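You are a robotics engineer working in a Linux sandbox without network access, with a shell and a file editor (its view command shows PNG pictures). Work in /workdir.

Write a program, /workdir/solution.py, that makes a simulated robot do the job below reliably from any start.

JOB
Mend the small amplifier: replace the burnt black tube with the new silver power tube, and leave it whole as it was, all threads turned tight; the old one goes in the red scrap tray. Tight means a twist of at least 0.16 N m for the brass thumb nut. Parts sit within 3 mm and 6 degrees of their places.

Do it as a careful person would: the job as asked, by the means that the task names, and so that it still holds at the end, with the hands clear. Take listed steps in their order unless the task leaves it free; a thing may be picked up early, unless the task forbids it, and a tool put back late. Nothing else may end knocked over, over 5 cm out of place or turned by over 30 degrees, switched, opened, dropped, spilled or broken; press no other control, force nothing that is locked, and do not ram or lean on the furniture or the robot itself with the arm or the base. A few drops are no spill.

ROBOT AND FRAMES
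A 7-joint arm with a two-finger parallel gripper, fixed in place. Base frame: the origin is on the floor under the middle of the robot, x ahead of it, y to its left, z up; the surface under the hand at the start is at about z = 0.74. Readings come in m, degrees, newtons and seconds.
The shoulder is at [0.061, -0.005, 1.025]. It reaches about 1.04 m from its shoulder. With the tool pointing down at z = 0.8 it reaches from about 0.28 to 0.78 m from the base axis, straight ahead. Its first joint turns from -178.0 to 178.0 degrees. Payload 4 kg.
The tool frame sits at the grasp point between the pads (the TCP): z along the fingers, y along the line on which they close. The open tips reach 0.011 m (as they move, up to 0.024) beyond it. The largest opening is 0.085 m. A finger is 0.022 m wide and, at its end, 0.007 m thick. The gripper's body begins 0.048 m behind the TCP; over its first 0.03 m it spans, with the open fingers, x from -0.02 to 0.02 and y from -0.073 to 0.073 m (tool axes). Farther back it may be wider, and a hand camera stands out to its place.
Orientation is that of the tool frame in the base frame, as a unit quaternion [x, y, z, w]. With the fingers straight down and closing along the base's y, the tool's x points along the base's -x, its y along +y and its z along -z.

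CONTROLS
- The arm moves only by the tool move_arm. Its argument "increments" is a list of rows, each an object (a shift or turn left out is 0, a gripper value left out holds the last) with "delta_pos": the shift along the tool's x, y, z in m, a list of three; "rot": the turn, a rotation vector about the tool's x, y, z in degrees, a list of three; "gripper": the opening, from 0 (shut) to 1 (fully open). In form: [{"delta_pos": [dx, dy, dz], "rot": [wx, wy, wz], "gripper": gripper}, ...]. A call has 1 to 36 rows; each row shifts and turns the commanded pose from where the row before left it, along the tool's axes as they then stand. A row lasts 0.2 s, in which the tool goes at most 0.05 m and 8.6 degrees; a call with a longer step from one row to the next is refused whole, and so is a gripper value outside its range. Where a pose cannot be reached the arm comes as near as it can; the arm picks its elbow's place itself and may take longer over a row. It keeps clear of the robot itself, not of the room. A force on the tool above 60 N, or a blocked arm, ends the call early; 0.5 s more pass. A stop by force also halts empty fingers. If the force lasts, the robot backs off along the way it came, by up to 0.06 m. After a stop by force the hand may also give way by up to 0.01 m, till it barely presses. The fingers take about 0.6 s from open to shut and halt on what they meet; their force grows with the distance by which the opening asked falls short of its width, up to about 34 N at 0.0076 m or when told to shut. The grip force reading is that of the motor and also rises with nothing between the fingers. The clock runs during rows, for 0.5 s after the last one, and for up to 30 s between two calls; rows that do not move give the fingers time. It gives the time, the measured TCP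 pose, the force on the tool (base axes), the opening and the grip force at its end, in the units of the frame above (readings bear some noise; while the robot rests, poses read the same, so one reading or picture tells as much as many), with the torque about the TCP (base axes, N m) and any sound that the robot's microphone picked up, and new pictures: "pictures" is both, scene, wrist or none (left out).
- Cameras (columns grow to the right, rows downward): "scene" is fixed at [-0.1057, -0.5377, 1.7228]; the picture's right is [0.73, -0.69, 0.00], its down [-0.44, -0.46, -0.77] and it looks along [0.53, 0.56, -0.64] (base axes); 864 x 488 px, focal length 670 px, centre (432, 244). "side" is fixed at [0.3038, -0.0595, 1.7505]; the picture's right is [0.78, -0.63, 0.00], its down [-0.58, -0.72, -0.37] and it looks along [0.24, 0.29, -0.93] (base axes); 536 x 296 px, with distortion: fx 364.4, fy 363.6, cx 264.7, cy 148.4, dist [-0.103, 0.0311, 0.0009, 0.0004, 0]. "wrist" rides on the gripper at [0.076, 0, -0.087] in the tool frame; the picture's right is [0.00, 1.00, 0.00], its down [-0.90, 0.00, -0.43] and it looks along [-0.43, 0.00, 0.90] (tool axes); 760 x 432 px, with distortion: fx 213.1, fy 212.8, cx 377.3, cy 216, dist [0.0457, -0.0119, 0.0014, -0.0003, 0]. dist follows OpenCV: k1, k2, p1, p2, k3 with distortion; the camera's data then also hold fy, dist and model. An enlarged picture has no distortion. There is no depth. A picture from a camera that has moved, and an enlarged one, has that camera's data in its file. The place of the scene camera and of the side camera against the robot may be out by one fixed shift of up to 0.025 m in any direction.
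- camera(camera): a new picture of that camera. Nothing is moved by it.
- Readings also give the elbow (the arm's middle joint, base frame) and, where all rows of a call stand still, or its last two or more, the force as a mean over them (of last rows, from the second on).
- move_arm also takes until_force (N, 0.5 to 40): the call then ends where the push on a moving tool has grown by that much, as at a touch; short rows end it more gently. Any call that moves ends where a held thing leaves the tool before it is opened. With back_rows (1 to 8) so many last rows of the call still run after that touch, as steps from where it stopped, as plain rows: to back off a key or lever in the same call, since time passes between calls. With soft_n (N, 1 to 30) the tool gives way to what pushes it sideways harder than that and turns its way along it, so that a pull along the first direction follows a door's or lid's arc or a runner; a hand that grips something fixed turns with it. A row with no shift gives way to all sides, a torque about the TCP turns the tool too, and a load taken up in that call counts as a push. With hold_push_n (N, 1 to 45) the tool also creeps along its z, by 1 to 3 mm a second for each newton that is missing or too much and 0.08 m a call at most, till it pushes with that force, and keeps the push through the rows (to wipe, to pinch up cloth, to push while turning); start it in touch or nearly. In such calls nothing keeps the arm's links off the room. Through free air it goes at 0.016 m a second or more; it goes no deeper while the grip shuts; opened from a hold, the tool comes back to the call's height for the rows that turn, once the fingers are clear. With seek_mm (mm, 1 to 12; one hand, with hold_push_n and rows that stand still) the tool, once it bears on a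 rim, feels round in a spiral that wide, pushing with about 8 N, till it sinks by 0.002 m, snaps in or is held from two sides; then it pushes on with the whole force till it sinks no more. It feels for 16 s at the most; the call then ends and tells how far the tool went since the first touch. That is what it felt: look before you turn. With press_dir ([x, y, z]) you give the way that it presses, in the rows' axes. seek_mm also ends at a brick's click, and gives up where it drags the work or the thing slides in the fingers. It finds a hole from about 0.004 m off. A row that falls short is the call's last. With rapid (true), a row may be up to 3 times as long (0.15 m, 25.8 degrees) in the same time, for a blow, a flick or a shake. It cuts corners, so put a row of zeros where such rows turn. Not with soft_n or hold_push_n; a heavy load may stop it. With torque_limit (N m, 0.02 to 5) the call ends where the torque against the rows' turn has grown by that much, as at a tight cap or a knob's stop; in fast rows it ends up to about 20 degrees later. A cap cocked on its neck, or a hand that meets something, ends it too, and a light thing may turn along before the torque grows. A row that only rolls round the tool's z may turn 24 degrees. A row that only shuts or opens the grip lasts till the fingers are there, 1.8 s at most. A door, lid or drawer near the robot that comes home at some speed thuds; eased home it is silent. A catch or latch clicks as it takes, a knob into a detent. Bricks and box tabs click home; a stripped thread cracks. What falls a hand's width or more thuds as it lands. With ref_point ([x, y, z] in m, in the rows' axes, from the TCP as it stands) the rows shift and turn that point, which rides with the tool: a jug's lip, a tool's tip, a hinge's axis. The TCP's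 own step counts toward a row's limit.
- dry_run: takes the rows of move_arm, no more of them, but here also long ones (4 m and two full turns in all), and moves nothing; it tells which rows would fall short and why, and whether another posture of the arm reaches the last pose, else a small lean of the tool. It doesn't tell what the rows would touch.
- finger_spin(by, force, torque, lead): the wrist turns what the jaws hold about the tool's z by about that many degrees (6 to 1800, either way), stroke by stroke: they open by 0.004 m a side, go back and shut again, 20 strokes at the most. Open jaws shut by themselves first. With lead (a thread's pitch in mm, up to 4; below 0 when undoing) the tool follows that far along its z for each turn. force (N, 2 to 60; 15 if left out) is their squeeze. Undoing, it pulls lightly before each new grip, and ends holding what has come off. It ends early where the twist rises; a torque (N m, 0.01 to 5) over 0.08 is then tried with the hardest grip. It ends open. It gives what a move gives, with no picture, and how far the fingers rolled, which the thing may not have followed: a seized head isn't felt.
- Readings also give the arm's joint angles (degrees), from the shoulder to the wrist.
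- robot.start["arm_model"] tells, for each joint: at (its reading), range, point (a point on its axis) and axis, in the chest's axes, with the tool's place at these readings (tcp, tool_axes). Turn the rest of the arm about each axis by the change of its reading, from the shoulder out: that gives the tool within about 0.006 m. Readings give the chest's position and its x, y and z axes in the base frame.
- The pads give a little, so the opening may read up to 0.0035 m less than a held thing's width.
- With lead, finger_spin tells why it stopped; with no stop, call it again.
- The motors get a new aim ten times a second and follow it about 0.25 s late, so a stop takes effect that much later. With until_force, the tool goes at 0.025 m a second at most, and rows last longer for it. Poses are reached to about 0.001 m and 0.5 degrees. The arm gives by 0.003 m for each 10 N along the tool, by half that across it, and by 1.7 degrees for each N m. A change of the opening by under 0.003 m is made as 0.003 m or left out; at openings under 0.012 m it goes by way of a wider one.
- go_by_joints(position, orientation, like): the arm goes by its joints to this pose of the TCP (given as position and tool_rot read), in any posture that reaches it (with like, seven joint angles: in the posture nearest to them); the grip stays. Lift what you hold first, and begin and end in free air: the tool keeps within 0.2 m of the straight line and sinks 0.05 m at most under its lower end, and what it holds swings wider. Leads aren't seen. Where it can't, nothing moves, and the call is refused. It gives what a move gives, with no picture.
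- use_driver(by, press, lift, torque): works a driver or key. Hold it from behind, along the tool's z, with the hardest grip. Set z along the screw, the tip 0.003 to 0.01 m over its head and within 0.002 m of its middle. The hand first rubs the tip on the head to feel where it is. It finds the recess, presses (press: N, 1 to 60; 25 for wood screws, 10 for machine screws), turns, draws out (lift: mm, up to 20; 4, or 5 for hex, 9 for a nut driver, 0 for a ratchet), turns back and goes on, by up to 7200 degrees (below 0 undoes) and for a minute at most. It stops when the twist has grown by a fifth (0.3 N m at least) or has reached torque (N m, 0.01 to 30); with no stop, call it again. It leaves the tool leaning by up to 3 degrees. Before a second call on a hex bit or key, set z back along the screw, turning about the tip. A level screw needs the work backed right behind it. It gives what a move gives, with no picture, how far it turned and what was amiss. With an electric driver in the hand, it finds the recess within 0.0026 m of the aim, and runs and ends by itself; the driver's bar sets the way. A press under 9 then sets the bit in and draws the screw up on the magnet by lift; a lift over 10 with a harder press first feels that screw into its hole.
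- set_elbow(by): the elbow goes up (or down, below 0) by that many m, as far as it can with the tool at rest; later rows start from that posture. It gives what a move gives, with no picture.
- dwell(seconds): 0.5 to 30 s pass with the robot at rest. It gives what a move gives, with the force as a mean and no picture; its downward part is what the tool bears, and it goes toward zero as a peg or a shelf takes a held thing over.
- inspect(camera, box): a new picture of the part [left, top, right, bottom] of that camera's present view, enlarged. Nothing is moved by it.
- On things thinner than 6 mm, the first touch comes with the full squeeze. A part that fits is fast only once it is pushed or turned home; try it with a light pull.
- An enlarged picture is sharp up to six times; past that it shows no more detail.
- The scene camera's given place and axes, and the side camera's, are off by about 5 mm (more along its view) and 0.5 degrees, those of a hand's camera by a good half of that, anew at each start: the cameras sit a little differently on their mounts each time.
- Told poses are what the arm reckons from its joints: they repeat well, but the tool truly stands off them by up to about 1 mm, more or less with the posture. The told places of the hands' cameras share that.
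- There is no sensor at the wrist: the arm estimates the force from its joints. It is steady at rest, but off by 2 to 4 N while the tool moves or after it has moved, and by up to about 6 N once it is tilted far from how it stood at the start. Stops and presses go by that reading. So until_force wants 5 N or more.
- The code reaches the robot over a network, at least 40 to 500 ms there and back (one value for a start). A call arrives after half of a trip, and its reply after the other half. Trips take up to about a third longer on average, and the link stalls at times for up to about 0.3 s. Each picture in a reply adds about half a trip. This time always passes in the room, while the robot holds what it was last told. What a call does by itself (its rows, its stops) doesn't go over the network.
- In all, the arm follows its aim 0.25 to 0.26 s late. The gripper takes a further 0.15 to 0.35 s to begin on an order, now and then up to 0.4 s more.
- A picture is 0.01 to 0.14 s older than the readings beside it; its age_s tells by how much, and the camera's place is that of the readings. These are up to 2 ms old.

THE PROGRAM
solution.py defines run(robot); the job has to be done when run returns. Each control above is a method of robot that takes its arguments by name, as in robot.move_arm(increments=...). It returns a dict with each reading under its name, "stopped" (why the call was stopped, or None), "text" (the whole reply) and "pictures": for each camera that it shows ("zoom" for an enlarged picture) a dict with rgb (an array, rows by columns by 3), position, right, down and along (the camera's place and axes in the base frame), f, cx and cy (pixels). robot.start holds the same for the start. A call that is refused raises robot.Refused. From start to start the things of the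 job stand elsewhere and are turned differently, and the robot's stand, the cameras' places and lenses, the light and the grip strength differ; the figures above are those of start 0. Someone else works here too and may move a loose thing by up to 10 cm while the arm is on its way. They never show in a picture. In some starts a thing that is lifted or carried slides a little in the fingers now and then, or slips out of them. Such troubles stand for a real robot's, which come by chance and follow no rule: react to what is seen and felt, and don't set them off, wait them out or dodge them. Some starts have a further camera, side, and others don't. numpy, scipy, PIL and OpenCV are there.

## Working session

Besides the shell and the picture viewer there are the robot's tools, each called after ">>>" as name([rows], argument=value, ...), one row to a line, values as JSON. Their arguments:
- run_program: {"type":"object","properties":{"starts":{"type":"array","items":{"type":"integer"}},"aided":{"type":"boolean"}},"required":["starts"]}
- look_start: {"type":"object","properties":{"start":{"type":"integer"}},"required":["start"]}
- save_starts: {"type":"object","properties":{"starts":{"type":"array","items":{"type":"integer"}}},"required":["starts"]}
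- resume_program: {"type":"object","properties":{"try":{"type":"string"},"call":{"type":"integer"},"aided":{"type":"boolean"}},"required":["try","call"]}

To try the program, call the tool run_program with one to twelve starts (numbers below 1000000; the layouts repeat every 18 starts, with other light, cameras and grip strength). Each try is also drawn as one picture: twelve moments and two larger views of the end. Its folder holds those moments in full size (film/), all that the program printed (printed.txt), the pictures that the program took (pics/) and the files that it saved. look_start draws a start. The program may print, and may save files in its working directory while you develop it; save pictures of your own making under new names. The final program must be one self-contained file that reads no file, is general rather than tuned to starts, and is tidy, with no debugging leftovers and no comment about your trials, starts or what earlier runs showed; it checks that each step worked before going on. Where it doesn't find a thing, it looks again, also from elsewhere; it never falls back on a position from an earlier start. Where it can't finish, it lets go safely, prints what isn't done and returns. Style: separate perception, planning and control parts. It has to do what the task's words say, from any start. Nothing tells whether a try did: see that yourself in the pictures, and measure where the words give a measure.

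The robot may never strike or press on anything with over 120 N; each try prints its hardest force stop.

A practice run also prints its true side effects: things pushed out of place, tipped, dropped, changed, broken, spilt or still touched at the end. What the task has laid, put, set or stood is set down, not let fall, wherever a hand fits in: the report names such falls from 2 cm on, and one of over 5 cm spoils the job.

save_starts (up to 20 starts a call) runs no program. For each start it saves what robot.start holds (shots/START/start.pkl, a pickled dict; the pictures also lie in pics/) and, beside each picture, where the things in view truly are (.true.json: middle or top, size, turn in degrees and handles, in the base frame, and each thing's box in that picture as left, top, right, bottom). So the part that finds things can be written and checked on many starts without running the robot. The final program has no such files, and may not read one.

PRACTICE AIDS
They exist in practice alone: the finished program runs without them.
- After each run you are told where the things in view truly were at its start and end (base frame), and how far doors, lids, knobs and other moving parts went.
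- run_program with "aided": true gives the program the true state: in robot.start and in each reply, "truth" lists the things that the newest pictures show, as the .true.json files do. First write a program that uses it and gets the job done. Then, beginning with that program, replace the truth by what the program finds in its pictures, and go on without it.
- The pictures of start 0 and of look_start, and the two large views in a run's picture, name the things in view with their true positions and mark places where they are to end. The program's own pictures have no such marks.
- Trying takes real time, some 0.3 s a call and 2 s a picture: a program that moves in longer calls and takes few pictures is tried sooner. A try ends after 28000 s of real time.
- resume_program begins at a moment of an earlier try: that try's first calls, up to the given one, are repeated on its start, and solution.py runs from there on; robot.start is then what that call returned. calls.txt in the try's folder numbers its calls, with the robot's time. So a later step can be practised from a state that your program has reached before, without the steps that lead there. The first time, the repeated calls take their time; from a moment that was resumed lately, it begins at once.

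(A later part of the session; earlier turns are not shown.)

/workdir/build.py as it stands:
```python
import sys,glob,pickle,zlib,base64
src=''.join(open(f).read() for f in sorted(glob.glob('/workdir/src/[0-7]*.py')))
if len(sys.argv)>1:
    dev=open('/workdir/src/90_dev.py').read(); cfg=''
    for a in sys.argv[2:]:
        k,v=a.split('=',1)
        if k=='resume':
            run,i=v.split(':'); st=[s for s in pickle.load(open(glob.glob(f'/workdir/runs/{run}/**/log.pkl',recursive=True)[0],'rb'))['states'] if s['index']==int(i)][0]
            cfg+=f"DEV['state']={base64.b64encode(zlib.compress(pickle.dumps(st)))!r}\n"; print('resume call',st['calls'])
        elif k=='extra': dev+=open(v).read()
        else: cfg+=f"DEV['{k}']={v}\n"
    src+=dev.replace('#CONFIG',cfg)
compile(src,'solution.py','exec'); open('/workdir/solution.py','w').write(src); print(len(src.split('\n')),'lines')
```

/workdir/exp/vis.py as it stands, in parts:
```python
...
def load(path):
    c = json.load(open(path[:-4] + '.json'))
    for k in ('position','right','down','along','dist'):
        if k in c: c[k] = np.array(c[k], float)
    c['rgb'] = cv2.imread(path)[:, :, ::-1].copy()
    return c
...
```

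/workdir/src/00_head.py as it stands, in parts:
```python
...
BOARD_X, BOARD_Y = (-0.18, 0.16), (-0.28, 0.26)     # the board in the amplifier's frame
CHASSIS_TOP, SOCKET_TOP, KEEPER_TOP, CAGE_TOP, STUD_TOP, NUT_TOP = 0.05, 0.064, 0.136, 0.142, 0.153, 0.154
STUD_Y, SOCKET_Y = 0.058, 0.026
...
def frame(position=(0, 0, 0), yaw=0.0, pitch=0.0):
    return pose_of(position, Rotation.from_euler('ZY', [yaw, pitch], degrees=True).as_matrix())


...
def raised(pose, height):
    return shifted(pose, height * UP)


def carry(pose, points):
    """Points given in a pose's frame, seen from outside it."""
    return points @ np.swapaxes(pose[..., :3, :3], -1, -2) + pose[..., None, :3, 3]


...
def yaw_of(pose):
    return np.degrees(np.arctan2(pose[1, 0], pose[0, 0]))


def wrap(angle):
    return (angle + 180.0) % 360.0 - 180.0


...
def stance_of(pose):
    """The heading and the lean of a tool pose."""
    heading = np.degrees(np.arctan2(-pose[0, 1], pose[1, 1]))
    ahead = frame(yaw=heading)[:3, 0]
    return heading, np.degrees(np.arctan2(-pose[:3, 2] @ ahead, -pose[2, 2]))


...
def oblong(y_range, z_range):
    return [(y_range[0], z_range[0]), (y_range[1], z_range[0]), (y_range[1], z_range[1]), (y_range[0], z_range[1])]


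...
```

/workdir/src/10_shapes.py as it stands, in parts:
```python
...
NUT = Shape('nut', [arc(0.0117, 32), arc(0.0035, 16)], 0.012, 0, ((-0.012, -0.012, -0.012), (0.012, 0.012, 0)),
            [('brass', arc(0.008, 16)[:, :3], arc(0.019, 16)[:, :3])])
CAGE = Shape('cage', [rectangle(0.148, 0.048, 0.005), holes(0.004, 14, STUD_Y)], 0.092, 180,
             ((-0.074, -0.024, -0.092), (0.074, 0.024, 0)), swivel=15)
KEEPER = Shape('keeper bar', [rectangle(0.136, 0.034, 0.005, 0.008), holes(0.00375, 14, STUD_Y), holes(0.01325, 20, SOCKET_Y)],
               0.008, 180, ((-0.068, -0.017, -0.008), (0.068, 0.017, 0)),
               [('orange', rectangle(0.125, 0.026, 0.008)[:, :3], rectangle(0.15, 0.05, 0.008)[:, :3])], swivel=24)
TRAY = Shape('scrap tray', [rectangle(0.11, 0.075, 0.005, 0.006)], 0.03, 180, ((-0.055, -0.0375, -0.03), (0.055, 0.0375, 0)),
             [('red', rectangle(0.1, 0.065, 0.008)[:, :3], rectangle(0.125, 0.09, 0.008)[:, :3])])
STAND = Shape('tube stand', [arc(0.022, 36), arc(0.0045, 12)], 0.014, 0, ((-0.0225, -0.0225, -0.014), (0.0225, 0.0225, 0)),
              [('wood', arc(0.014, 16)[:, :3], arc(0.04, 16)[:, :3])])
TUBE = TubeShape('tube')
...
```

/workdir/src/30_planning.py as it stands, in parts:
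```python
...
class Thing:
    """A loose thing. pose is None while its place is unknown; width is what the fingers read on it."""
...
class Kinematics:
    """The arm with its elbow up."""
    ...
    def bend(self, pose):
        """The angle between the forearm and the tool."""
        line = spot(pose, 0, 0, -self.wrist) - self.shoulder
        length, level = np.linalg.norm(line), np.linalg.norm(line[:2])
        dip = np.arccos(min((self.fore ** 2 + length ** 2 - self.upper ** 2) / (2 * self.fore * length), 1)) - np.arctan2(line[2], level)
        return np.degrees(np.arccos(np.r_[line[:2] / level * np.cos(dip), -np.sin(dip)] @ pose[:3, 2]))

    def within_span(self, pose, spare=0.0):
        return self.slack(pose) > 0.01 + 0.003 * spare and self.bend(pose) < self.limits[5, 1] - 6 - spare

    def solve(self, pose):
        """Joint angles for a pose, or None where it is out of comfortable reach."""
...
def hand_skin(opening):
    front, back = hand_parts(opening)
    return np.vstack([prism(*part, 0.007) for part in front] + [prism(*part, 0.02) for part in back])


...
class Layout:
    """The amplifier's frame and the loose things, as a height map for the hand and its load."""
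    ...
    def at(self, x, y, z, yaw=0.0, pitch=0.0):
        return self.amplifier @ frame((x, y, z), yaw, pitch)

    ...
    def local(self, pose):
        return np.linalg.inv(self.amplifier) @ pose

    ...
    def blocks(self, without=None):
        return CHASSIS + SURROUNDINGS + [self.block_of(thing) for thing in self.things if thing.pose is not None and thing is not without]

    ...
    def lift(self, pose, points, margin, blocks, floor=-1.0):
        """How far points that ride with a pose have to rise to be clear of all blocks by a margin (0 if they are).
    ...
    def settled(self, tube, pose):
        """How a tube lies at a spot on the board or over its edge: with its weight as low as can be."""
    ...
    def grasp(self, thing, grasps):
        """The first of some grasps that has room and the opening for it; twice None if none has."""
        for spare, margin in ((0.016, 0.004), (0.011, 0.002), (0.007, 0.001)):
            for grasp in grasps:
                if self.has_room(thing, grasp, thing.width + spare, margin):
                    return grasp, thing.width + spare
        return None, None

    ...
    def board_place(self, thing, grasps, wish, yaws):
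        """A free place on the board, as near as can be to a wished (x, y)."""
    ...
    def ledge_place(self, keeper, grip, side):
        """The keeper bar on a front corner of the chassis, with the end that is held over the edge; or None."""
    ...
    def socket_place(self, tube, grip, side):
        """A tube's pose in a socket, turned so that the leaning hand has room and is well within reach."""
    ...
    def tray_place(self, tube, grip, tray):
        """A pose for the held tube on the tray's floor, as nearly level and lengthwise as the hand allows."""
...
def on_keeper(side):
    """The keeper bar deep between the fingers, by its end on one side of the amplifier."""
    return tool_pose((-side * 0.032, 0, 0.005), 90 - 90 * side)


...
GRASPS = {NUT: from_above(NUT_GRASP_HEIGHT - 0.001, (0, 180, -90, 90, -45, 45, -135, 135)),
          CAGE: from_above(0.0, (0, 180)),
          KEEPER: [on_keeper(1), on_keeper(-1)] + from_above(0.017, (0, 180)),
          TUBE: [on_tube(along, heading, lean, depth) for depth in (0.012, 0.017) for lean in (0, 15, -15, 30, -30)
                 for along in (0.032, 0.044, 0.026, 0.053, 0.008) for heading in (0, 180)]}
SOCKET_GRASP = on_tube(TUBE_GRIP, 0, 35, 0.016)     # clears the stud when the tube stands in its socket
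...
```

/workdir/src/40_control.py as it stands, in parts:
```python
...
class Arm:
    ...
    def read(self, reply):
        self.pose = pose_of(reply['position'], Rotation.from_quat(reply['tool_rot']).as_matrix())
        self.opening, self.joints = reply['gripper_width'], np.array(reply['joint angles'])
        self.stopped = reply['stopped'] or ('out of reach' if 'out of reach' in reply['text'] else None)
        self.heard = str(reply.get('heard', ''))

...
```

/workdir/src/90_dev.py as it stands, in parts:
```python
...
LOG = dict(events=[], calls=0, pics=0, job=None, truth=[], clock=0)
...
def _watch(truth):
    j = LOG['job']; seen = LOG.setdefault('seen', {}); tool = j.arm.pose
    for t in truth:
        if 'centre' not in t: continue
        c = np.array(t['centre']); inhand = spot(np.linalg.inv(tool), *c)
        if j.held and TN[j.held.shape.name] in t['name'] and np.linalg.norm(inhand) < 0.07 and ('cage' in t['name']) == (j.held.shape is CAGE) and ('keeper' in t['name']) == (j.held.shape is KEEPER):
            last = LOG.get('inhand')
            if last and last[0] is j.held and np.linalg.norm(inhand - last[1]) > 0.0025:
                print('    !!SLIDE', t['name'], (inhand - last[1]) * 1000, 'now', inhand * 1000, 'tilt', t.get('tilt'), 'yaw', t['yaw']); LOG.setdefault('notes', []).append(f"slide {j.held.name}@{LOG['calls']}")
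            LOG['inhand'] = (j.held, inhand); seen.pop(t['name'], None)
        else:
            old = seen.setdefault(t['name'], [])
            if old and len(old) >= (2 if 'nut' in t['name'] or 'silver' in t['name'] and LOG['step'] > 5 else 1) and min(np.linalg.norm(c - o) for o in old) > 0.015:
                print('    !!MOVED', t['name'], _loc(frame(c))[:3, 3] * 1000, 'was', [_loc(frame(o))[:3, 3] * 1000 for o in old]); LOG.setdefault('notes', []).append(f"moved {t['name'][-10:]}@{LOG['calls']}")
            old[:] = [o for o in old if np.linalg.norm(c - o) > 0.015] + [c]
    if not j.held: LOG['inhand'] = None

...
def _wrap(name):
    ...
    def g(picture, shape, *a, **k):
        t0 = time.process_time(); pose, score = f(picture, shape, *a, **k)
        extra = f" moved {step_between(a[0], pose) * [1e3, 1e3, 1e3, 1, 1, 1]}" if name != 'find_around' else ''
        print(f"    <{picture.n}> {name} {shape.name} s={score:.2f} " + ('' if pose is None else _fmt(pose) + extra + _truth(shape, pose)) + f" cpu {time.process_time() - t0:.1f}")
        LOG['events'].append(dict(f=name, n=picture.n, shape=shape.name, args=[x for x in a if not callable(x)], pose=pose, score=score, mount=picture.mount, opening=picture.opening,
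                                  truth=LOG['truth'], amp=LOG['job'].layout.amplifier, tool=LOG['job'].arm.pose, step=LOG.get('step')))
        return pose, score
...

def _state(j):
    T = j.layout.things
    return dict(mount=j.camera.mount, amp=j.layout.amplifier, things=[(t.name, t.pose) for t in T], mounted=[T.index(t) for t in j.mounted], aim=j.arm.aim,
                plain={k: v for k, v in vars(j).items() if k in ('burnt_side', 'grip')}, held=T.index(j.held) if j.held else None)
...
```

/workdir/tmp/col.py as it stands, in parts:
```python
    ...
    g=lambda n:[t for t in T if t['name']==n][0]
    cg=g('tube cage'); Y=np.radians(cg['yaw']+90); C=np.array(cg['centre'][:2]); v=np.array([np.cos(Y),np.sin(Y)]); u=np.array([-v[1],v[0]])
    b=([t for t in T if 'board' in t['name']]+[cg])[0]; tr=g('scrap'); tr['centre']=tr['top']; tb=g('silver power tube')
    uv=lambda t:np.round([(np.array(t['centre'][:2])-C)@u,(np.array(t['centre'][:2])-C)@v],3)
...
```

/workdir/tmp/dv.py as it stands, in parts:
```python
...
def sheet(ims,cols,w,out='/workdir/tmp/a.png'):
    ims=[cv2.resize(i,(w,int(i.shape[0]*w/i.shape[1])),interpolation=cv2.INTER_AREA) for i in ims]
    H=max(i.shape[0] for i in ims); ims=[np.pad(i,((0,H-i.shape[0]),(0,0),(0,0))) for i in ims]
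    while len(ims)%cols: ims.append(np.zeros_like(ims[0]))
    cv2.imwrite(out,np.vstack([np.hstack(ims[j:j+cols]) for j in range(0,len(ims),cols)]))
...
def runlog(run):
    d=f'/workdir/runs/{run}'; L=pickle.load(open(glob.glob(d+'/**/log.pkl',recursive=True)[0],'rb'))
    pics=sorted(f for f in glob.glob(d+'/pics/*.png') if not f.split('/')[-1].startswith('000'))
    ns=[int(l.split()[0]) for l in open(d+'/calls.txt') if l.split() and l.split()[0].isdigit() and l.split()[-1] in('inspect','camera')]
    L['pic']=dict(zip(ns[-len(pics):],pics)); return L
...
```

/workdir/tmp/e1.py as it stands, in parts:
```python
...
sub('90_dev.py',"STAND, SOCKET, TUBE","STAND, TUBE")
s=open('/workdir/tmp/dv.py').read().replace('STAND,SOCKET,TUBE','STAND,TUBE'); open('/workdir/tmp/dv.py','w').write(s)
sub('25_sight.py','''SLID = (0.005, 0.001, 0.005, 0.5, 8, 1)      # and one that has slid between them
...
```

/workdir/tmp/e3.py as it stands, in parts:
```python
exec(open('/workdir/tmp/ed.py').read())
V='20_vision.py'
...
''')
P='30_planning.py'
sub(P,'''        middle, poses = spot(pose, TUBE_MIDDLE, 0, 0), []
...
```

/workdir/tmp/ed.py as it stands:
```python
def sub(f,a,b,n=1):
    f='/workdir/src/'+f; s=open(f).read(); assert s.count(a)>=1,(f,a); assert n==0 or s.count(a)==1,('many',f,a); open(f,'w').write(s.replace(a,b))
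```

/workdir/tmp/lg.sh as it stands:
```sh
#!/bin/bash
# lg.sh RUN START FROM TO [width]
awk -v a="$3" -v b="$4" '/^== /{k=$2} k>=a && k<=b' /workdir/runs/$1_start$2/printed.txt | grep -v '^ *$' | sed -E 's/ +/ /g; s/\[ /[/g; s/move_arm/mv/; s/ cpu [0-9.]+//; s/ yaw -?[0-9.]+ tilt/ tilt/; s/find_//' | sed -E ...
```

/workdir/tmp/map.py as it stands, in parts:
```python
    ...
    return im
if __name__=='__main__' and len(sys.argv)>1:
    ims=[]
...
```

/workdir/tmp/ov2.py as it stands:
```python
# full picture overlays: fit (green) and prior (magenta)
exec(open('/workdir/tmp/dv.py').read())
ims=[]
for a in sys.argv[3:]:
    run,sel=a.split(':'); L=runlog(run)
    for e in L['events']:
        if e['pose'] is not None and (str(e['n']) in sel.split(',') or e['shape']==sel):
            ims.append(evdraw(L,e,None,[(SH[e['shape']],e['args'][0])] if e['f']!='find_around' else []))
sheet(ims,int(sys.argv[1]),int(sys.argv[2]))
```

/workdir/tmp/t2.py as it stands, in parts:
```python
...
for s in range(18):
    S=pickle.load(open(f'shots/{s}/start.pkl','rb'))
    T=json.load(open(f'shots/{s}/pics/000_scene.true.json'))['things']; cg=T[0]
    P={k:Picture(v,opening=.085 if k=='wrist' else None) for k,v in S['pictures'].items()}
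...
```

```bash
cd /workdir && cat > tmp/t4.py <<'EOF'
exec(open('/workdir/tmp/dv.py').read())
def layout(s):
    S=pickle.load(open(f'shots/{s}/start.pkl','rb'))
    T=json.load(open(f'shots/{s}/pics/000_scene.true.json'))['things']; g=lambda n:[t for t in T if t['name']==n][0]
    L=Layout(Kinematics(S)); cg=g('tube cage'); L.amplifier=frame([*cg['centre'][:2],.747],cg['yaw']+90)
    def th(n,sh,w,p): t=Thing(n,sh,w); t.pose=p; L.things.append(t); return t
    tray=th('tray',TRAY,None,frame([*g('scrap')['top'][:2],.777],g('scrap')['yaw']))
    new=th('new',TUBE,.0295,frame(g('silver power tube')['centre'],g('silver power tube')['yaw'])@frame((-.0295,0,0)))
    new.pose=L.settled(new,new.pose)
    return L,th,tray,new
def loc(L,p): q=L.local(p); return f"({q[0,3]*1000:.0f},{q[1,3]*1000:.0f},{yaw_of(q):.0f})"
if __name__=='__main__':
  for s in range(18):
    L,th,tray,new=layout(s); t0=time.time(); out=f'{s} tray{loc(L,tray.pose)} '
    tubes=[th('t',TUBE,.0295,L.at(0,sg*SOCKET_Y,SOCKET_TOP,-90*sg,-90)) for sg in (1,-1)]
    cage=th('cage',CAGE,.048,None); cage.pose=L.board_place(cage,GRASPS[CAGE][:1],(-.13,.17),(-90,0,180,90)); out+='cage'+loc(L,cage.pose)
    k=th('k',KEEPER,.0335,None)
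    for sg,t in zip((1,-1),tubes):
        k.pose=L.at(0,0,KEEPER_TOP,-90); g,o=L.grasp(k,[on_keeper(-sg)]); out+=f' | o={o}'
        k.pose=L.ledge_place(k,np.linalg.inv(on_keeper(-sg)),-sg); out+=' NOLEDGE' if k.pose is None else f' ledge {L.grasp(k,GRASPS[KEEPER])[1]} {np.allclose(L.grasp(k,GRASPS[KEEPER])[0],on_keeper(-sg))}'
        try: p=L.socket_place(t,np.linalg.inv(SOCKET_GRASP),sg); out+=f" sw {wrap(stance_of(L.local(p@SOCKET_GRASP))[0]+90*sg):.0f}"
        except Trouble: out+=' NOSOCKET'
    try:
        p=L.tray_place(tubes[0],np.linalg.inv(SOCKET_GRASP),tray); d=np.linalg.inv(tray.pose)@p; out+=f" | tray yaw {yaw_of(d):.0f} tilt {np.degrees(np.arcsin(d[2,0])):.0f} "
    except Trouble as e: out+='NOTRAY '
    g,o=L.grasp(new,GRASPS[TUBE]); out+=f"lean {L.grasp(new,[SOCKET_GRASP])[1]} vert {o} "
    if o: out+=loc(L,L.board_place(new,[g,SOCKET_GRASP],(-.11,-.12),(180,-135,135,-90,90)))
    print(out.replace('000000000000','').replace('999999999999',''),round(time.time()-t0,1))
EOF
python3 tmp/t4.py
```

```text
0 tray(-140,-65,135) cage(-130,170,-90) | o=0.0495 ledge 0.0495 True sw 15 | o=0.0495 ledge 0.0495 True sw 0 | tray yaw 0 tilt 8 lean None vert 0.0455 (-90,-130,-90) 0.4
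1 tray(59,-211,-90) cage(-130,170,-90) | o=0.0495 ledge 0.0495 True sw 0 | o=0.0495 ledge 0.0495 True sw -15 | tray yaw 180 tilt 8 lean 0.0455 vert 0.0455 (-110,-110,-135) 0.3
2 tray(-13,-225,109) cage(-130,170,-90) | o=0.0495 ledge 0.0495 True sw 0 | o=0.0495 ledge 0.0495 True sw 0 | tray yaw -0 tilt 8 lean 0.0455 vert 0.0455 (-110,-110,-135) 0.3
3 tray(60,-210,-90) cage(-130,170,-90) | o=0.0495 ledge 0.0495 True sw 0 | o=0.0495 ledge 0.0495 True sw 0 | tray yaw 0 tilt 8 lean None vert 0.0455 (-110,-110,-135) 0.3
4 tray(-25,-239,74) cage(-130,170,-90) | o=0.0495 ledge 0.0495 True sw 10 | o=0.0495 ledge 0.0495 True sw -5 | tray yaw -0 tilt 8 lean 0.0455 vert 0.0455 (-110,-110,-135) 0.2
5 tray(16,-207,146) cage(-130,170,-90) | o=0.0495 ledge 0.0495 True sw 0 | o=0.0495 ledge 0.0495 True sw 0 | tray yaw 0 tilt 8 lean None vert 0.0455 (-110,-130,-135) 0.4
6 tray(60,-210,-90) cage(-130,170,-90) | o=0.0495 ledge 0.0495 True sw 0 | o=0.0495 ledge 0.0495 True sw 0 | tray yaw 180 tilt 8 lean None vert 0.0455 (-110,-110,-135) 0.3
7 tray(4,-173,0) cage(-130,170,-90) | o=0.0495 ledge 0.0495 True sw 0 | o=0.0495 ledge 0.0495 True sw 0 | tray yaw 180 tilt 8 lean None vert 0.0455 (-110,-110,-135) 0.3
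8 tray(60,-210,-90) cage(-130,170,-90) | o=0.0495 ledge 0.0495 True sw 0 | o=0.0495 ledge 0.0495 True sw 0 | tray yaw 180 tilt 8 lean 0.0455 vert 0.0455 (-110,-110,-135) 0.3
9 tray(60,-210,-90) cage(-130,170,-90) | o=0.0495 ledge 0.0495 True sw 0 | o=0.0495 ledge 0.0495 True sw 0 | tray yaw 0 tilt 8 lean None vert 0.0455 (-110,-130,-135) 0.3
10 tray(-150,-66,96) cage(-130,170,-90) | o=0.0495 ledge 0.0495 True sw 0 | o=0.0495 ledge 0.0495 True sw 0 | tray yaw -0 tilt 8 lean None vert 0.0455 (-110,-150,-135) 0.3
11 tray(21,-187,-1) cage(-130,170,-90) | o=0.0495 ledge 0.0495 True sw 0 | o=0.0495 ledge 0.0495 True sw 0 | tray yaw 180 tilt 8 lean None vert 0.0455 (-110,-110,-135) 0.3
12 tray(-31,-218,-136) cage(-130,170,-90) | o=0.0495 ledge 0.0495 True sw 0 | o=0.0495 ledge 0.0495 True sw 0 | tray yaw -0 tilt 8 lean None vert 0.0455 (-90,-130,-135) 0.5
13 tray(-27,-260,178) cage(-130,170,-90) | o=0.0495 ledge 0.0495 True sw 0 | o=0.0495 ledge 0.0495 True sw -15 | tray yaw 0 tilt 8 lean None vert 0.0455 (-110,-110,-135) 0.3
14 tray(0,-233,-80) cage(-130,170,-90) | o=0.0495 ledge 0.0495 True sw 5 | o=0.0495 ledge 0.0495 True sw -10 | tray yaw 180 tilt 8 lean 0.0455 vert 0.0455 (-110,-110,-135) 0.3
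15 tray(60,-210,-90) cage(-130,170,-90) | o=0.0495 ledge 0.0495 True sw 5 | o=0.0495 ledge 0.0495 True sw 0 | tray yaw 180 tilt 8 lean None vert 0.0455 (-110,-110,-135) 0.3
16 tray(0,-233,-34) cage(-130,170,-90) | o=0.0495 ledge 0.0495 True sw 0 | o=0.0495 ledge 0.0495 True sw 0 | tray yaw 180 tilt 8 lean None vert 0.0455 (-110,-110,-135) 0.3
17 tray(-8,-216,91) cage(-130,170,-90) | o=0.0495 ledge 0.0495 True sw 0 | o=0.0495 ledge 0.0495 True sw 0 | tray yaw 0 tilt 8 lean None vert 0.0455 (-110,-130,-135) 0.3
```

```bash
cd /workdir && cat > tmp/t5.py <<'EOF'
__name__='x'
exec(open('/workdir/tmp/t4.py').read())
for s in range(18):
    L,th,tray,new=layout(s); tool=new.pose@SOCKET_GRASP; K=L.kinematics
    print(s,loc(L,new.pose),'z %.1f'%(L.local(new.pose)[2,3]*1000),'low %.1f'%(1000*carry(L.local(tool),hand_skin(0.037))[:,2].min()),'span',K.within_span(raised(tool,.03)),'bend %.0f'%K.bend(tool),'solve',K.solve(tool) is not None,'lift %.0f'%(1000*L.lift(tool,hand_skin(.037),0.001,L.blocks(without=new))))
EOF
python3 tmp/t5.py
cat > tmp/map.py <<'EOF'
# map.py run:step ... -> top maps
exec(open('/workdir/tmp/dv.py').read())
def job_from(run,index):
    L=runlog(run); st=[s for s in L['states'] if s['index']==index][0]
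    lay=Layout(Kinematics(st['start'])); lay.amplifier=st['amp']
    shapes=[NUT,NUT,TUBE,TUBE,CAGE,KEEPER,TUBE,TRAY,STAND]; widths=[.0235,.0235,.0295,.0295,.048,.0335,.0295,None,None]
    for (n,p),s,w in zip(st['things'],shapes,widths):
        t=Thing(n,s,w); t.pose=p; lay.things.append(t)
    return lay,st,L
def topmap(lay,label='',extra=()):
    im=np.full((420,720,3),255,np.uint8)
    def px(p): return np.rint(np.c_[360-p[:,1]*1000, 190-p[:,0]*1000]).astype(np.int32)
    cv2.polylines(im,[px(np.array(oblong(BOARD_X,BOARD_Y)))],True,(255,0,0))
    for m,a,h,r,top in lay.blocks():
        if top>0.11 and m[0]>0.2: continue
        if r: cv2.circle(im,tuple(px(m[None])[0].tolist()),int(r*1000),(0,0,0))
        else: cv2.polylines(im,[px(m+(np.array(oblong((-1,1),(-1,1)))*h)@a.T)],True,(0,0,0))
    for t in lay.things:
        if t.pose is not None and t.shape is TUBE:
            cv2.circle(im,tuple(px(lay.local(t.pose)[None,:3,3])[0].tolist()),4,(0,0,255),-1)
    for pts,col in extra:
        for p in px(pts): cv2.circle(im,tuple(p.tolist()),1,col,-1)
    b=np.linalg.inv(lay.amplifier)[:2,3]; cv2.putText(im,label+f' robot {np.rint(b*1000)}',(5,15),0,0.5,(0,0,0))
    return im
if __name__=='__main__' and len(sys.argv)>1:
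    ims=[]
    for a in sys.argv[1:]:
        run,i=a.split(':'); lay,st,L=job_from(run,int(i)); ims.append(topmap(lay,a))
    sheet(ims,3,520)
EOF
cat > tmp/t6.py <<'EOF'
__name__='x'
exec(open('/workdir/tmp/map.py').read())
ims=[]
for s in (1,2,3,4,5,7,26,28,29,30,31,32):
    lay,st,L=job_from(f'011_start{s}',3); new=lay.things[6]
    if new.pose is None: print(s,'none'); continue
    new.pose=lay.settled(new,new.pose); g,o=lay.grasp(new,GRASPS[TUBE]); 
    print(s,'lean',lay.grasp(new,[SOCKET_GRASP])[1],'other',o,None if g is None else (g[:3,3]*1000,np.round(stance_of(g))),'pitch %.1f'%np.degrees(np.arcsin(new.pose[2,0])))
    ex=[]
    if g is not None:
        p=carry(lay.local(new.pose@g),hand_skin(round(o,3))); ex=[(p[p[:,2]<0.02],(0,160,0))]
    ims.append(topmap(lay,str(s),ex)[200:,300:])
sheet(ims,4,400)
EOF
python3 tmp/t6.py
```

```text
0 (-100,-258,160) z 16.1 low 2.6 span True bend 49 solve False lift 0
1 (-35,-239,174) z 16.1 low 2.6 span True bend 19 solve True lift 0
2 (-100,-188,155) z 16.1 low 2.6 span True bend 38 solve True lift 0
3 (-172,-96,-81) z 16.1 low 2.6 span True bend 70 solve False lift 0
4 (-128,17,-78) z 16.1 low 2.6 span True bend 70 solve True lift 0
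5 (-140,-60,3) z 16.1 low 2.6 span True bend 82 solve False lift 65
6 (-174,-228,78) z 16.1 low 2.6 span True bend 37 solve False lift 0
7 (-89,-62,153) z 16.1 low 2.6 span True bend 44 solve False lift 0
8 (-151,-174,28) z 16.1 low 2.6 span True bend 78 solve True lift 0
9 (-166,-15,-10) z 16.1 low 2.6 span True bend 90 solve False lift 0
10 (-127,-233,-49) z 16.1 low 2.6 span False bend 125 solve False lift 0
11 (-128,-221,-54) z 16.1 low 2.6 span False bend 126 solve False lift 0
12 (-129,-212,124) z 16.1 low 2.6 span True bend 46 solve False lift 0
13 (-125,-129,-15) z 16.1 low 2.6 span False bend 126 solve False lift 12
14 (-181,-195,41) z 16.1 low 2.6 span True bend 82 solve True lift 0
15 (-41,-193,-49) z 16.1 low 2.6 span False bend 123 solve False lift 6
16 (-148,-225,117) z 16.1 low 2.6 span True bend 33 solve False lift 0
17 (-121,5,-46) z 16.1 low 2.6 span True bend 82 solve True lift 79
1 lean None other 0.0455 (array([26.,  0., 12.]), array([-0., -0.])) pitch -1.5
2 lean None other None None pitch -1.5
3 lean None other 0.0455 (array([40.89,  0.  , 11.59]), array([180.,  15.])) pitch -1.5
4 lean 0.0455 other 0.0455 (array([32.,  0., 12.]), array([-0., -0.])) pitch -1.5
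5 lean None other 0.0455 (array([28.89,  0.  , 11.59]), array([180.,  15.])) pitch -1.5
7 lean None other 0.0455 (array([32.,  0., 12.]), array([-0., -0.])) pitch -1.5
26 lean None other 0.0455 (array([ 8.,  0., 12.]), array([-0., -0.])) pitch -1.5
28 lean None other 0.0455 (array([32., -0., 12.]), array([180.,  -0.])) pitch -1.5
29 lean None other 0.0455 (array([32., -0., 12.]), array([180.,  -0.])) pitch -1.5
30 lean 0.0365 other 0.0455 (array([32.,  0., 12.]), array([-0., -0.])) pitch -1.5
31 lean None other 0.0455 (array([ 8., -0., 12.]), array([180.,  -0.])) pitch -1.5
32 lean 0.0455 other 0.0455 (array([32.,  0., 12.]), array([-0., -0.])) pitch -1.5
```

View /workdir/tmp/a.png

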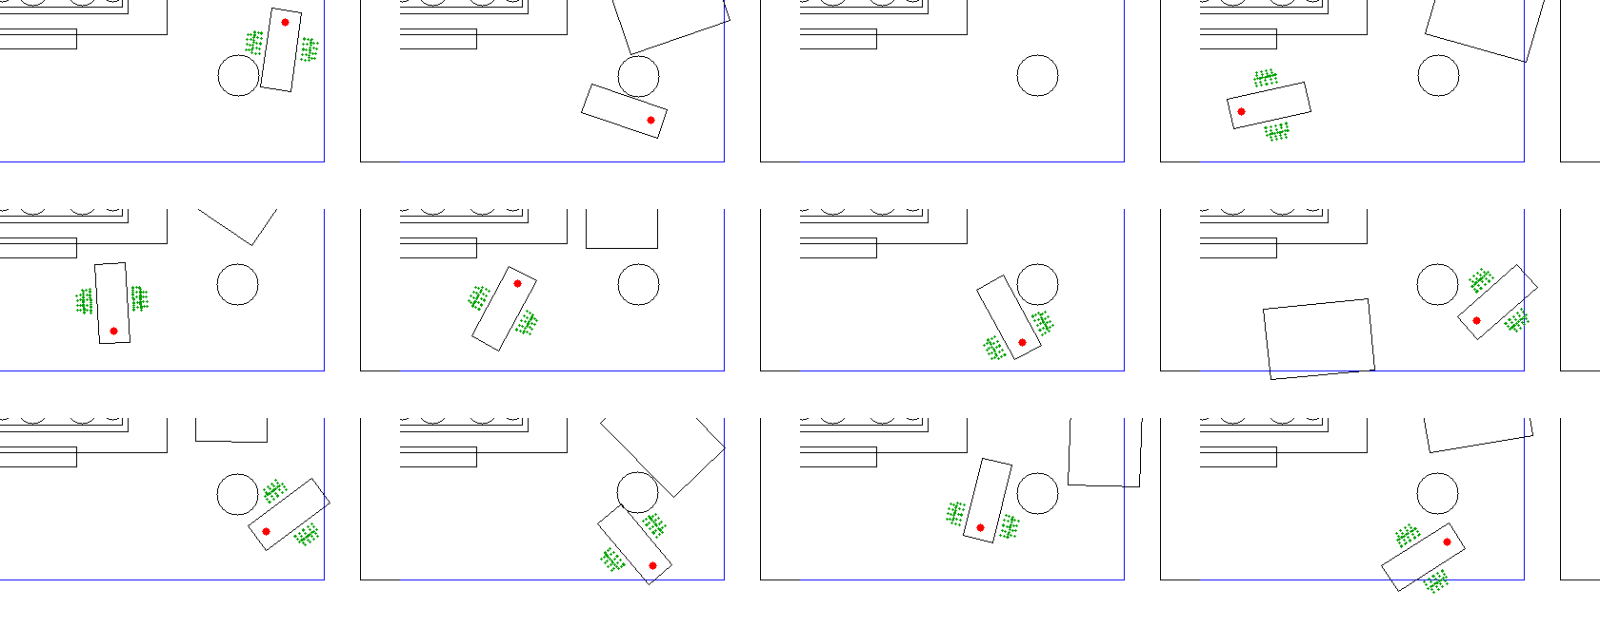

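```bash
cd /workdir && python3 - <<'EOF'
exec(open('/workdir/tmp/ed.py').read())
sub('30_planning.py',"for along in (0.032, 0.044, 0.026, 0.053, 0.008) for","for along in (0.032, 0.044, 0.02, 0.052, 0.008, 0.058, 0.001) for")
EOF
python3 tmp/t6.py | head -3; tmp/lg.sh 011 3 2 2 200 | cut -c1-200; tmp/lg.sh 011 3 9 9 200 | grep -E "tube" | head; python3 tmp/ov2.py 1 900 011_start3:$(tmp/lg.sh 011 3 2 2 | grep -oP '(?<=<)\d+(?=> around tube)' | head -1)
```

```text
1 lean None other 0.0455 (array([20.,  0., 12.]), array([-0., -0.])) pitch -1.5
2 lean None other 0.0365 (array([53.6 ,  0.  , 16.42]), array([180.,  15.])) pitch -1.5
3 lean None other 0.0455 (array([40.89,  0.  , 11.59]), array([180.,  15.])) pitch -1.5
== 2 find the tray and the new tube (after call 17)
 [18] mv 16 t=42 p=[-39.8 -9.9 309.3] h=179.9 l=-0.0 w=85.2 F=[-0.8 0. -1. ] Tz=-0.12 j=[40 27 0 69 0 83 4] 
 <19> around scrap tray s=1.45 [60.8 -206.3 30. ] yaw 89.9 el 0.0 TRUE d=[0.4 4.8 -0.8] tilt 0
 <19> around tube stand s=1.38 [-88.7 -189. 14. ] yaw -44.6 el 0.0
 <19> around tube s=0.74 [81. -251.9 16. ] yaw 2.7 el 0.0 TRUE d=[278.3 -122.8 1.2] tilt 90
== 9 fit the silver tube (after call 175)
 <177> near tube s=0.52 [89.6 -244.7 16. ] yaw 0.6 el 0.0 moved [8.9 6.7 0. 0. 0. -2.1] TRUE d=[59.4 -36.9 -3.8] tilt 92
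 <179> around tube s=0.62 [84.2 -231.2 16. ] yaw 87.9 el 0.0 TRUE d=[25.6 5.8 -3.8] tilt 92
fit the silver tube: the hand has no room around the silver tube
fit the silver tube: the hand has no room around the silver tube
fit the silver tube: the hand has no room around the silver tube
fit the silver tube: the hand has no room around the silver tube
SUMMARY ['9:the hand has no room around the silver tube', '9:the hand has no room around the silver tube', '9:the hand has no room around the silver tube', '9:the hand has no room around the silver tu
```

View /workdir/tmp/a.png

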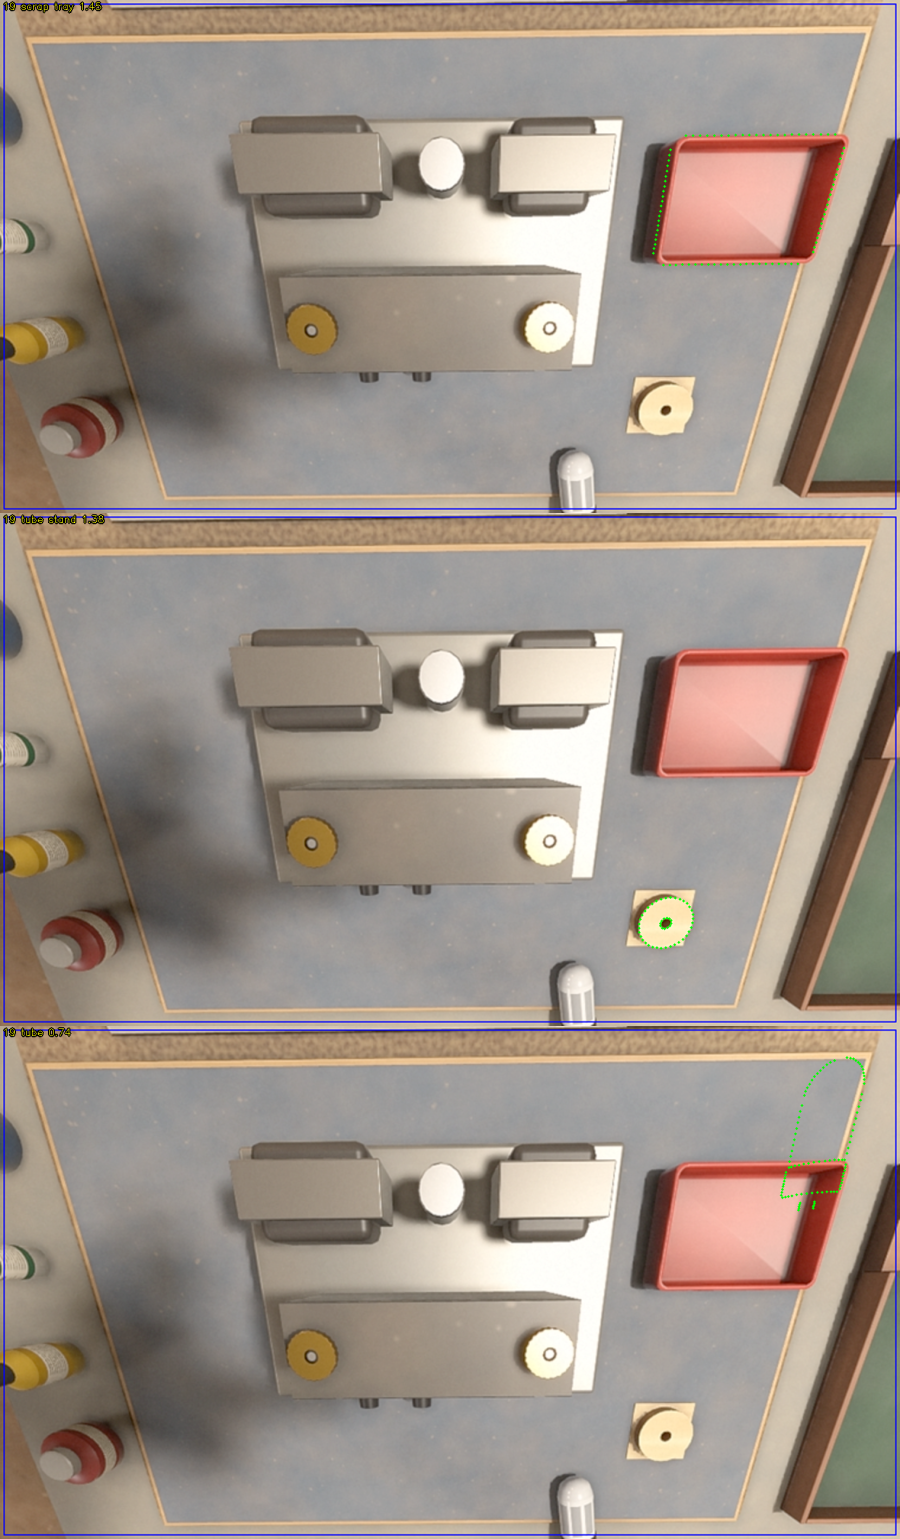

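```bash
cd /workdir && python3 - <<'EOF'
exec(open('/workdir/tmp/ed.py').read())
sub('90_dev.py',"def _state(j):","""_cs = covered_share
def covered_share(p, t):
    b = _cs(p, t); print(f'    <{p.n}> covered', round(b, 2)); return b

def _state(j):""")
sub('90_dev.py',"""        LOG['events'].append(""","""        if shape is TRAY and name == 'find_near': print('    empty share', round(_cs(picture, pose), 2))
        LOG['events'].append(""")
sub('90_dev.py',"and len(old) >= (2 if 'nut' in t['name'] or 'silver' in t['name'] and LOG['step'] > 5 else 1)","and 'nut' not in t['name'] and len(old) >= (2 if 'silver' in t['name'] and LOG['step'] > 5 else 1)")
EOF
python3 build.py dev
```

```text
1752 lines
```

>>> run_program(starts=[2,3,1,26], aided=true)

```text
start 2: the program ran to its end; ended at 878 s after 399 calls; force stops 0; side effects: none; picture: runs/015_start2/film.png
truly, at the start (base frame, m): tube cage middle [0.633, 0.025, 0.843], turned -90.0 degrees; silver power tube middle [0.506, -0.151, 0.762], turned 155.0 degrees; brass thumb nut middle [0.633, 0.083, 0.895], turned -90.0 degrees; brass thumb nut middle [0.633, -0.033, 0.895], turned -90.0 degrees; scrap top [0.62, -0.2, 0.752], turned 109.0 degrees; fret wax bottle middle [0.533, 0.325, 0.766], turned -90.0 degrees; fretboard oil bottle middle [0.608, 0.325, 0.78], turned -90.0 degrees; amplifier chassis middle [0.656, 0.025, 0.823], turned -90.0 degrees; string cleaner bottle middle [0.678, 0.325, 0.782], turned -90.0 degrees; blue job board middle [0.623, 0.015, 0.75], turned -90.0 degrees
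truly, at the end (base frame, m): tube cage middle [0.632, 0.024, 0.843], turned -90.0 degrees; silver power tube middle [0.632, -0.001, 0.842], turned -102.0 degrees; brass thumb nut middle [0.632, 0.083, 0.895], turned -81.0 degrees; brass thumb nut middle [0.632, -0.033, 0.895], turned -85.0 degrees; burnt black tube middle [0.637, -0.19, 0.767], turned 18.0 degrees; scrap top [0.62, -0.2, 0.752], turned 109.0 degrees; amplifier chassis middle [0.654, 0.025, 0.823], turned -90.0 degrees; blue job board middle [0.622, 0.015, 0.75], turned -90.0 degrees; red scrap tray middle [0.62, -0.2, 0.763], turned 109.0 degrees; fretboard oil bottle middle [0.608, 0.325, 0.78], turned -90.0 degrees; fret wax bottle middle [0.533, 0.325, 0.766], turned -90.0 degrees; amplifier leaflet middle [0.903, 0.015, 0.873], turned -90.0 degrees; string cleaner bottle middle [0.678, 0.325, 0.782], turned -90.0 degrees
                                                                                                                                                                                                                                                                                                                                                                                                                                                                                                                                                                                                                                                                                                                                                                                                                                                                                                                                                                                                                                                                                                                                                                                                                                                                                                                                                                                                                                                                                                                                                 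                                                                                                                                                                                                                                                                                                                                                                                                                                                                                                                                                                                                                                                                                                                                                                                                                                                                                                                           
SUMMARY ['FINISHED'] ['slide right nut@119', 'moved power tube@132', 'slide right nut@285'] t 877.5 calls 399 burnt -1

start 3: the program ran to its end; ended at 970 s after 456 calls; force stops 0; side effects: none; picture: runs/015_start3/film.png
truly, at the start (base frame, m): tube cage middle [0.465, 0.359, 0.843], turned -45.0 degrees; silver power tube middle [0.435, 0.152, 0.761], turned -36.0 degrees; brass thumb nut middle [0.424, 0.4, 0.895], turned -45.0 degrees; brass thumb nut middle [0.506, 0.318, 0.895], turned -45.0 degrees; scrap top [0.656, 0.253, 0.751], turned -45.0 degrees
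truly, at the end (base frame, m): tube cage middle [0.466, 0.362, 0.843], turned -45.0 degrees; silver power tube middle [0.484, 0.343, 0.842], turned -28.0 degrees; brass thumb nut middle [0.424, 0.402, 0.895], turned -35.0 degrees; brass thumb nut middle [0.506, 0.32, 0.895], turned -37.0 degrees; burnt black tube middle [0.658, 0.253, 0.767], turned -168.0 degrees; scrap top [0.656, 0.255, 0.751], turned -45.0 degrees; amplifier chassis middle [0.481, 0.377, 0.823], turned -45.0 degrees; blue job board middle [0.465, 0.347, 0.75], turned -45.0 degrees; red scrap tray middle [0.656, 0.255, 0.762], turned -45.0 degrees; fretboard oil bottle middle [0.235, 0.554, 0.78], turned -45.0 degrees; fret wax bottle middle [0.182, 0.501, 0.766], turned -45.0 degrees; amplifier leaflet middle [0.663, 0.543, 0.873], turned -45.0 degrees; string cleaner bottle middle [0.285, 0.603, 0.782], turned -45.0 degrees
                                                                                                                                                                                                                                                                                                                                                                                                                                                                                                                                                                                                                                                                                                                                                                                                                                                                                                                                                                                                                                                                                                                                                                                                                                                                                                                                                                                                                                                                                                                                               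                                                                                                                                                                                                                                                                                                                                                                                                                                                                                                                                                                                                                                                                                                                                                                                                                                                               
SUMMARY ['9:the silver tube did not go home', 'FINISHED'] ['slide right nut@119', 'moved power tube@132', 'slide silver tube@224', 'slide right nut@327'] t 970.4 calls 456 burnt -1

start 1: the program ran to its end; ended at 973 s after 439 calls; force stops 0; side effects: none; picture: runs/015_start1/film.png
truly, at the start (base frame, m): tube cage middle [0.571, 0.395, 0.843], turned -45.0 degrees; silver power tube middle [0.692, 0.183, 0.763], turned -141.0 degrees; brass thumb nut middle [0.53, 0.436, 0.895], turned -45.0 degrees; brass thumb nut middle [0.612, 0.354, 0.895], turned -45.0 degrees; scrap top [0.762, 0.288, 0.751], turned -45.0 degrees; fret wax bottle middle [0.288, 0.536, 0.766], turned -45.0 degrees
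truly, at the end (base frame, m): tube cage middle [0.57, 0.395, 0.843], turned -45.0 degrees; silver power tube middle [0.588, 0.376, 0.842], turned -48.0 degrees; brass thumb nut middle [0.529, 0.436, 0.895], turned -38.0 degrees; brass thumb nut middle [0.611, 0.353, 0.895], turned -35.0 degrees; burnt black tube middle [0.757, 0.292, 0.767], turned 52.0 degrees; scrap top [0.761, 0.289, 0.751], turned -45.0 degrees; amplifier chassis middle [0.586, 0.41, 0.823], turned -45.0 degrees; blue job board middle [0.57, 0.38, 0.75], turned -45.0 degrees; red scrap tray middle [0.761, 0.289, 0.762], turned -45.0 degrees; fretboard oil bottle middle [0.342, 0.589, 0.78], turned -45.0 degrees; fret wax bottle middle [0.288, 0.536, 0.766], turned -45.0 degrees; amplifier leaflet middle [0.769, 0.578, 0.873], turned -45.0 degrees; string cleaner bottle middle [0.391, 0.639, 0.782], turned -45.0 degrees
                                                                                                                                                                                                                                                                                                                                                                                                                                                                                                                                                                                                                                                                                                                                                                                                                                                                                                                                                                                                                                                                                                                                                                                                                                                                                                                                                                                                                                                                                                                                                    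                                                                                                                                                                                                                                                                                                                                                                                                                                                                                                                                                                                                                                                                                                                                                                                                                                                                                   
SUMMARY ['9:the silver tube did not go home', 'FINISHED'] ['slide right nut@119', 'moved power tube@132', 'slide right nut@321'] t 973.4 calls 439 burnt -1

start 26: the program ran to its end; ended at 655 s after 323 calls; force stops 0; side effects: am nut1 on the floor; am base is still touched; picture: runs/015_start26/film.png
truly, at the start (base frame, m): tube cage middle [0.583, -0.125, 0.843], turned -90.0 degrees; silver power tube middle [0.458, -0.285, 0.763], turned 28.0 degrees; brass thumb nut middle [0.583, -0.067, 0.895], turned -90.0 degrees; brass thumb nut middle [0.583, -0.183, 0.895], turned -90.0 degrees; scrap top [0.643, -0.335, 0.751], turned -90.0 degrees; fret wax bottle middle [0.483, 0.175, 0.766], turned -90.0 degrees
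truly, at the end (base frame, m): tube cage middle [0.584, -0.123, 0.843], turned -91.0 degrees; silver power tube middle [0.583, -0.149, 0.84], turned -119.0 degrees; brass thumb nut middle [0.591, -0.089, 0.895], turned -77.0 degrees; brass thumb nut middle [0.454, -0.187, 0.012], turned 17.0 degrees; burnt black tube middle [0.64, -0.332, 0.767], turned 173.0 degrees; scrap top [0.645, -0.336, 0.751], turned -90.0 degrees; amplifier chassis middle [0.606, -0.124, 0.823], turned -92.0 degrees; blue job board middle [0.575, -0.136, 0.75], turned -90.0 degrees; red scrap tray middle [0.645, -0.336, 0.762], turned -90.0 degrees; amplifier leaflet middle [0.853, -0.135, 0.873], turned -90.0 degrees; fretboard oil bottle middle [0.558, 0.175, 0.78], turned -90.0 degrees; string cleaner bottle middle [0.628, 0.175, 0.782], turned -90.0 degrees; guitar polish bottle middle [0.703, 0.175, 0.79], turned -90.0 degrees; fret wax bottle middle [0.483, 0.175, 0.766], turned -90.0 degrees; wooden care kit middle [0.548, -0.55, 0.755], turned -90.0 degrees; purple polishing cloth middle [0.795, -0.522, 0.761], its own corners [[0.728, -0.546, 0.741], [0.814, -0.617, 0.742], [0.863, -0.53, 0.764], [0.727, -0.46, 0.741]], 18% lying open
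                                                                                                                                                                                                                                                                                                                                                                                                                                                                                                                                                                                                                                                                                                                                                                                                                                                                                                                                                                                                                                                                                                                                                                                                                                                                                                                                                                                                                                                                                                                                                                                                                                                                                                                                                                                                                                                                                                                                                                                                                                                                                                                                                                                                                                                                                                 
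SUMMARY ['12:the fingers lost the right nut', '12:the fingers lost the right nut', '12:the fingers lost the right nut', '12:the fingers lost the right nut', 'GAVE UP'] ['slide right nut@119', 'moved power tube@132', 'slide keeper bar@155', 'slide right nut@278'] t 654.9 calls 323 burnt -1
```

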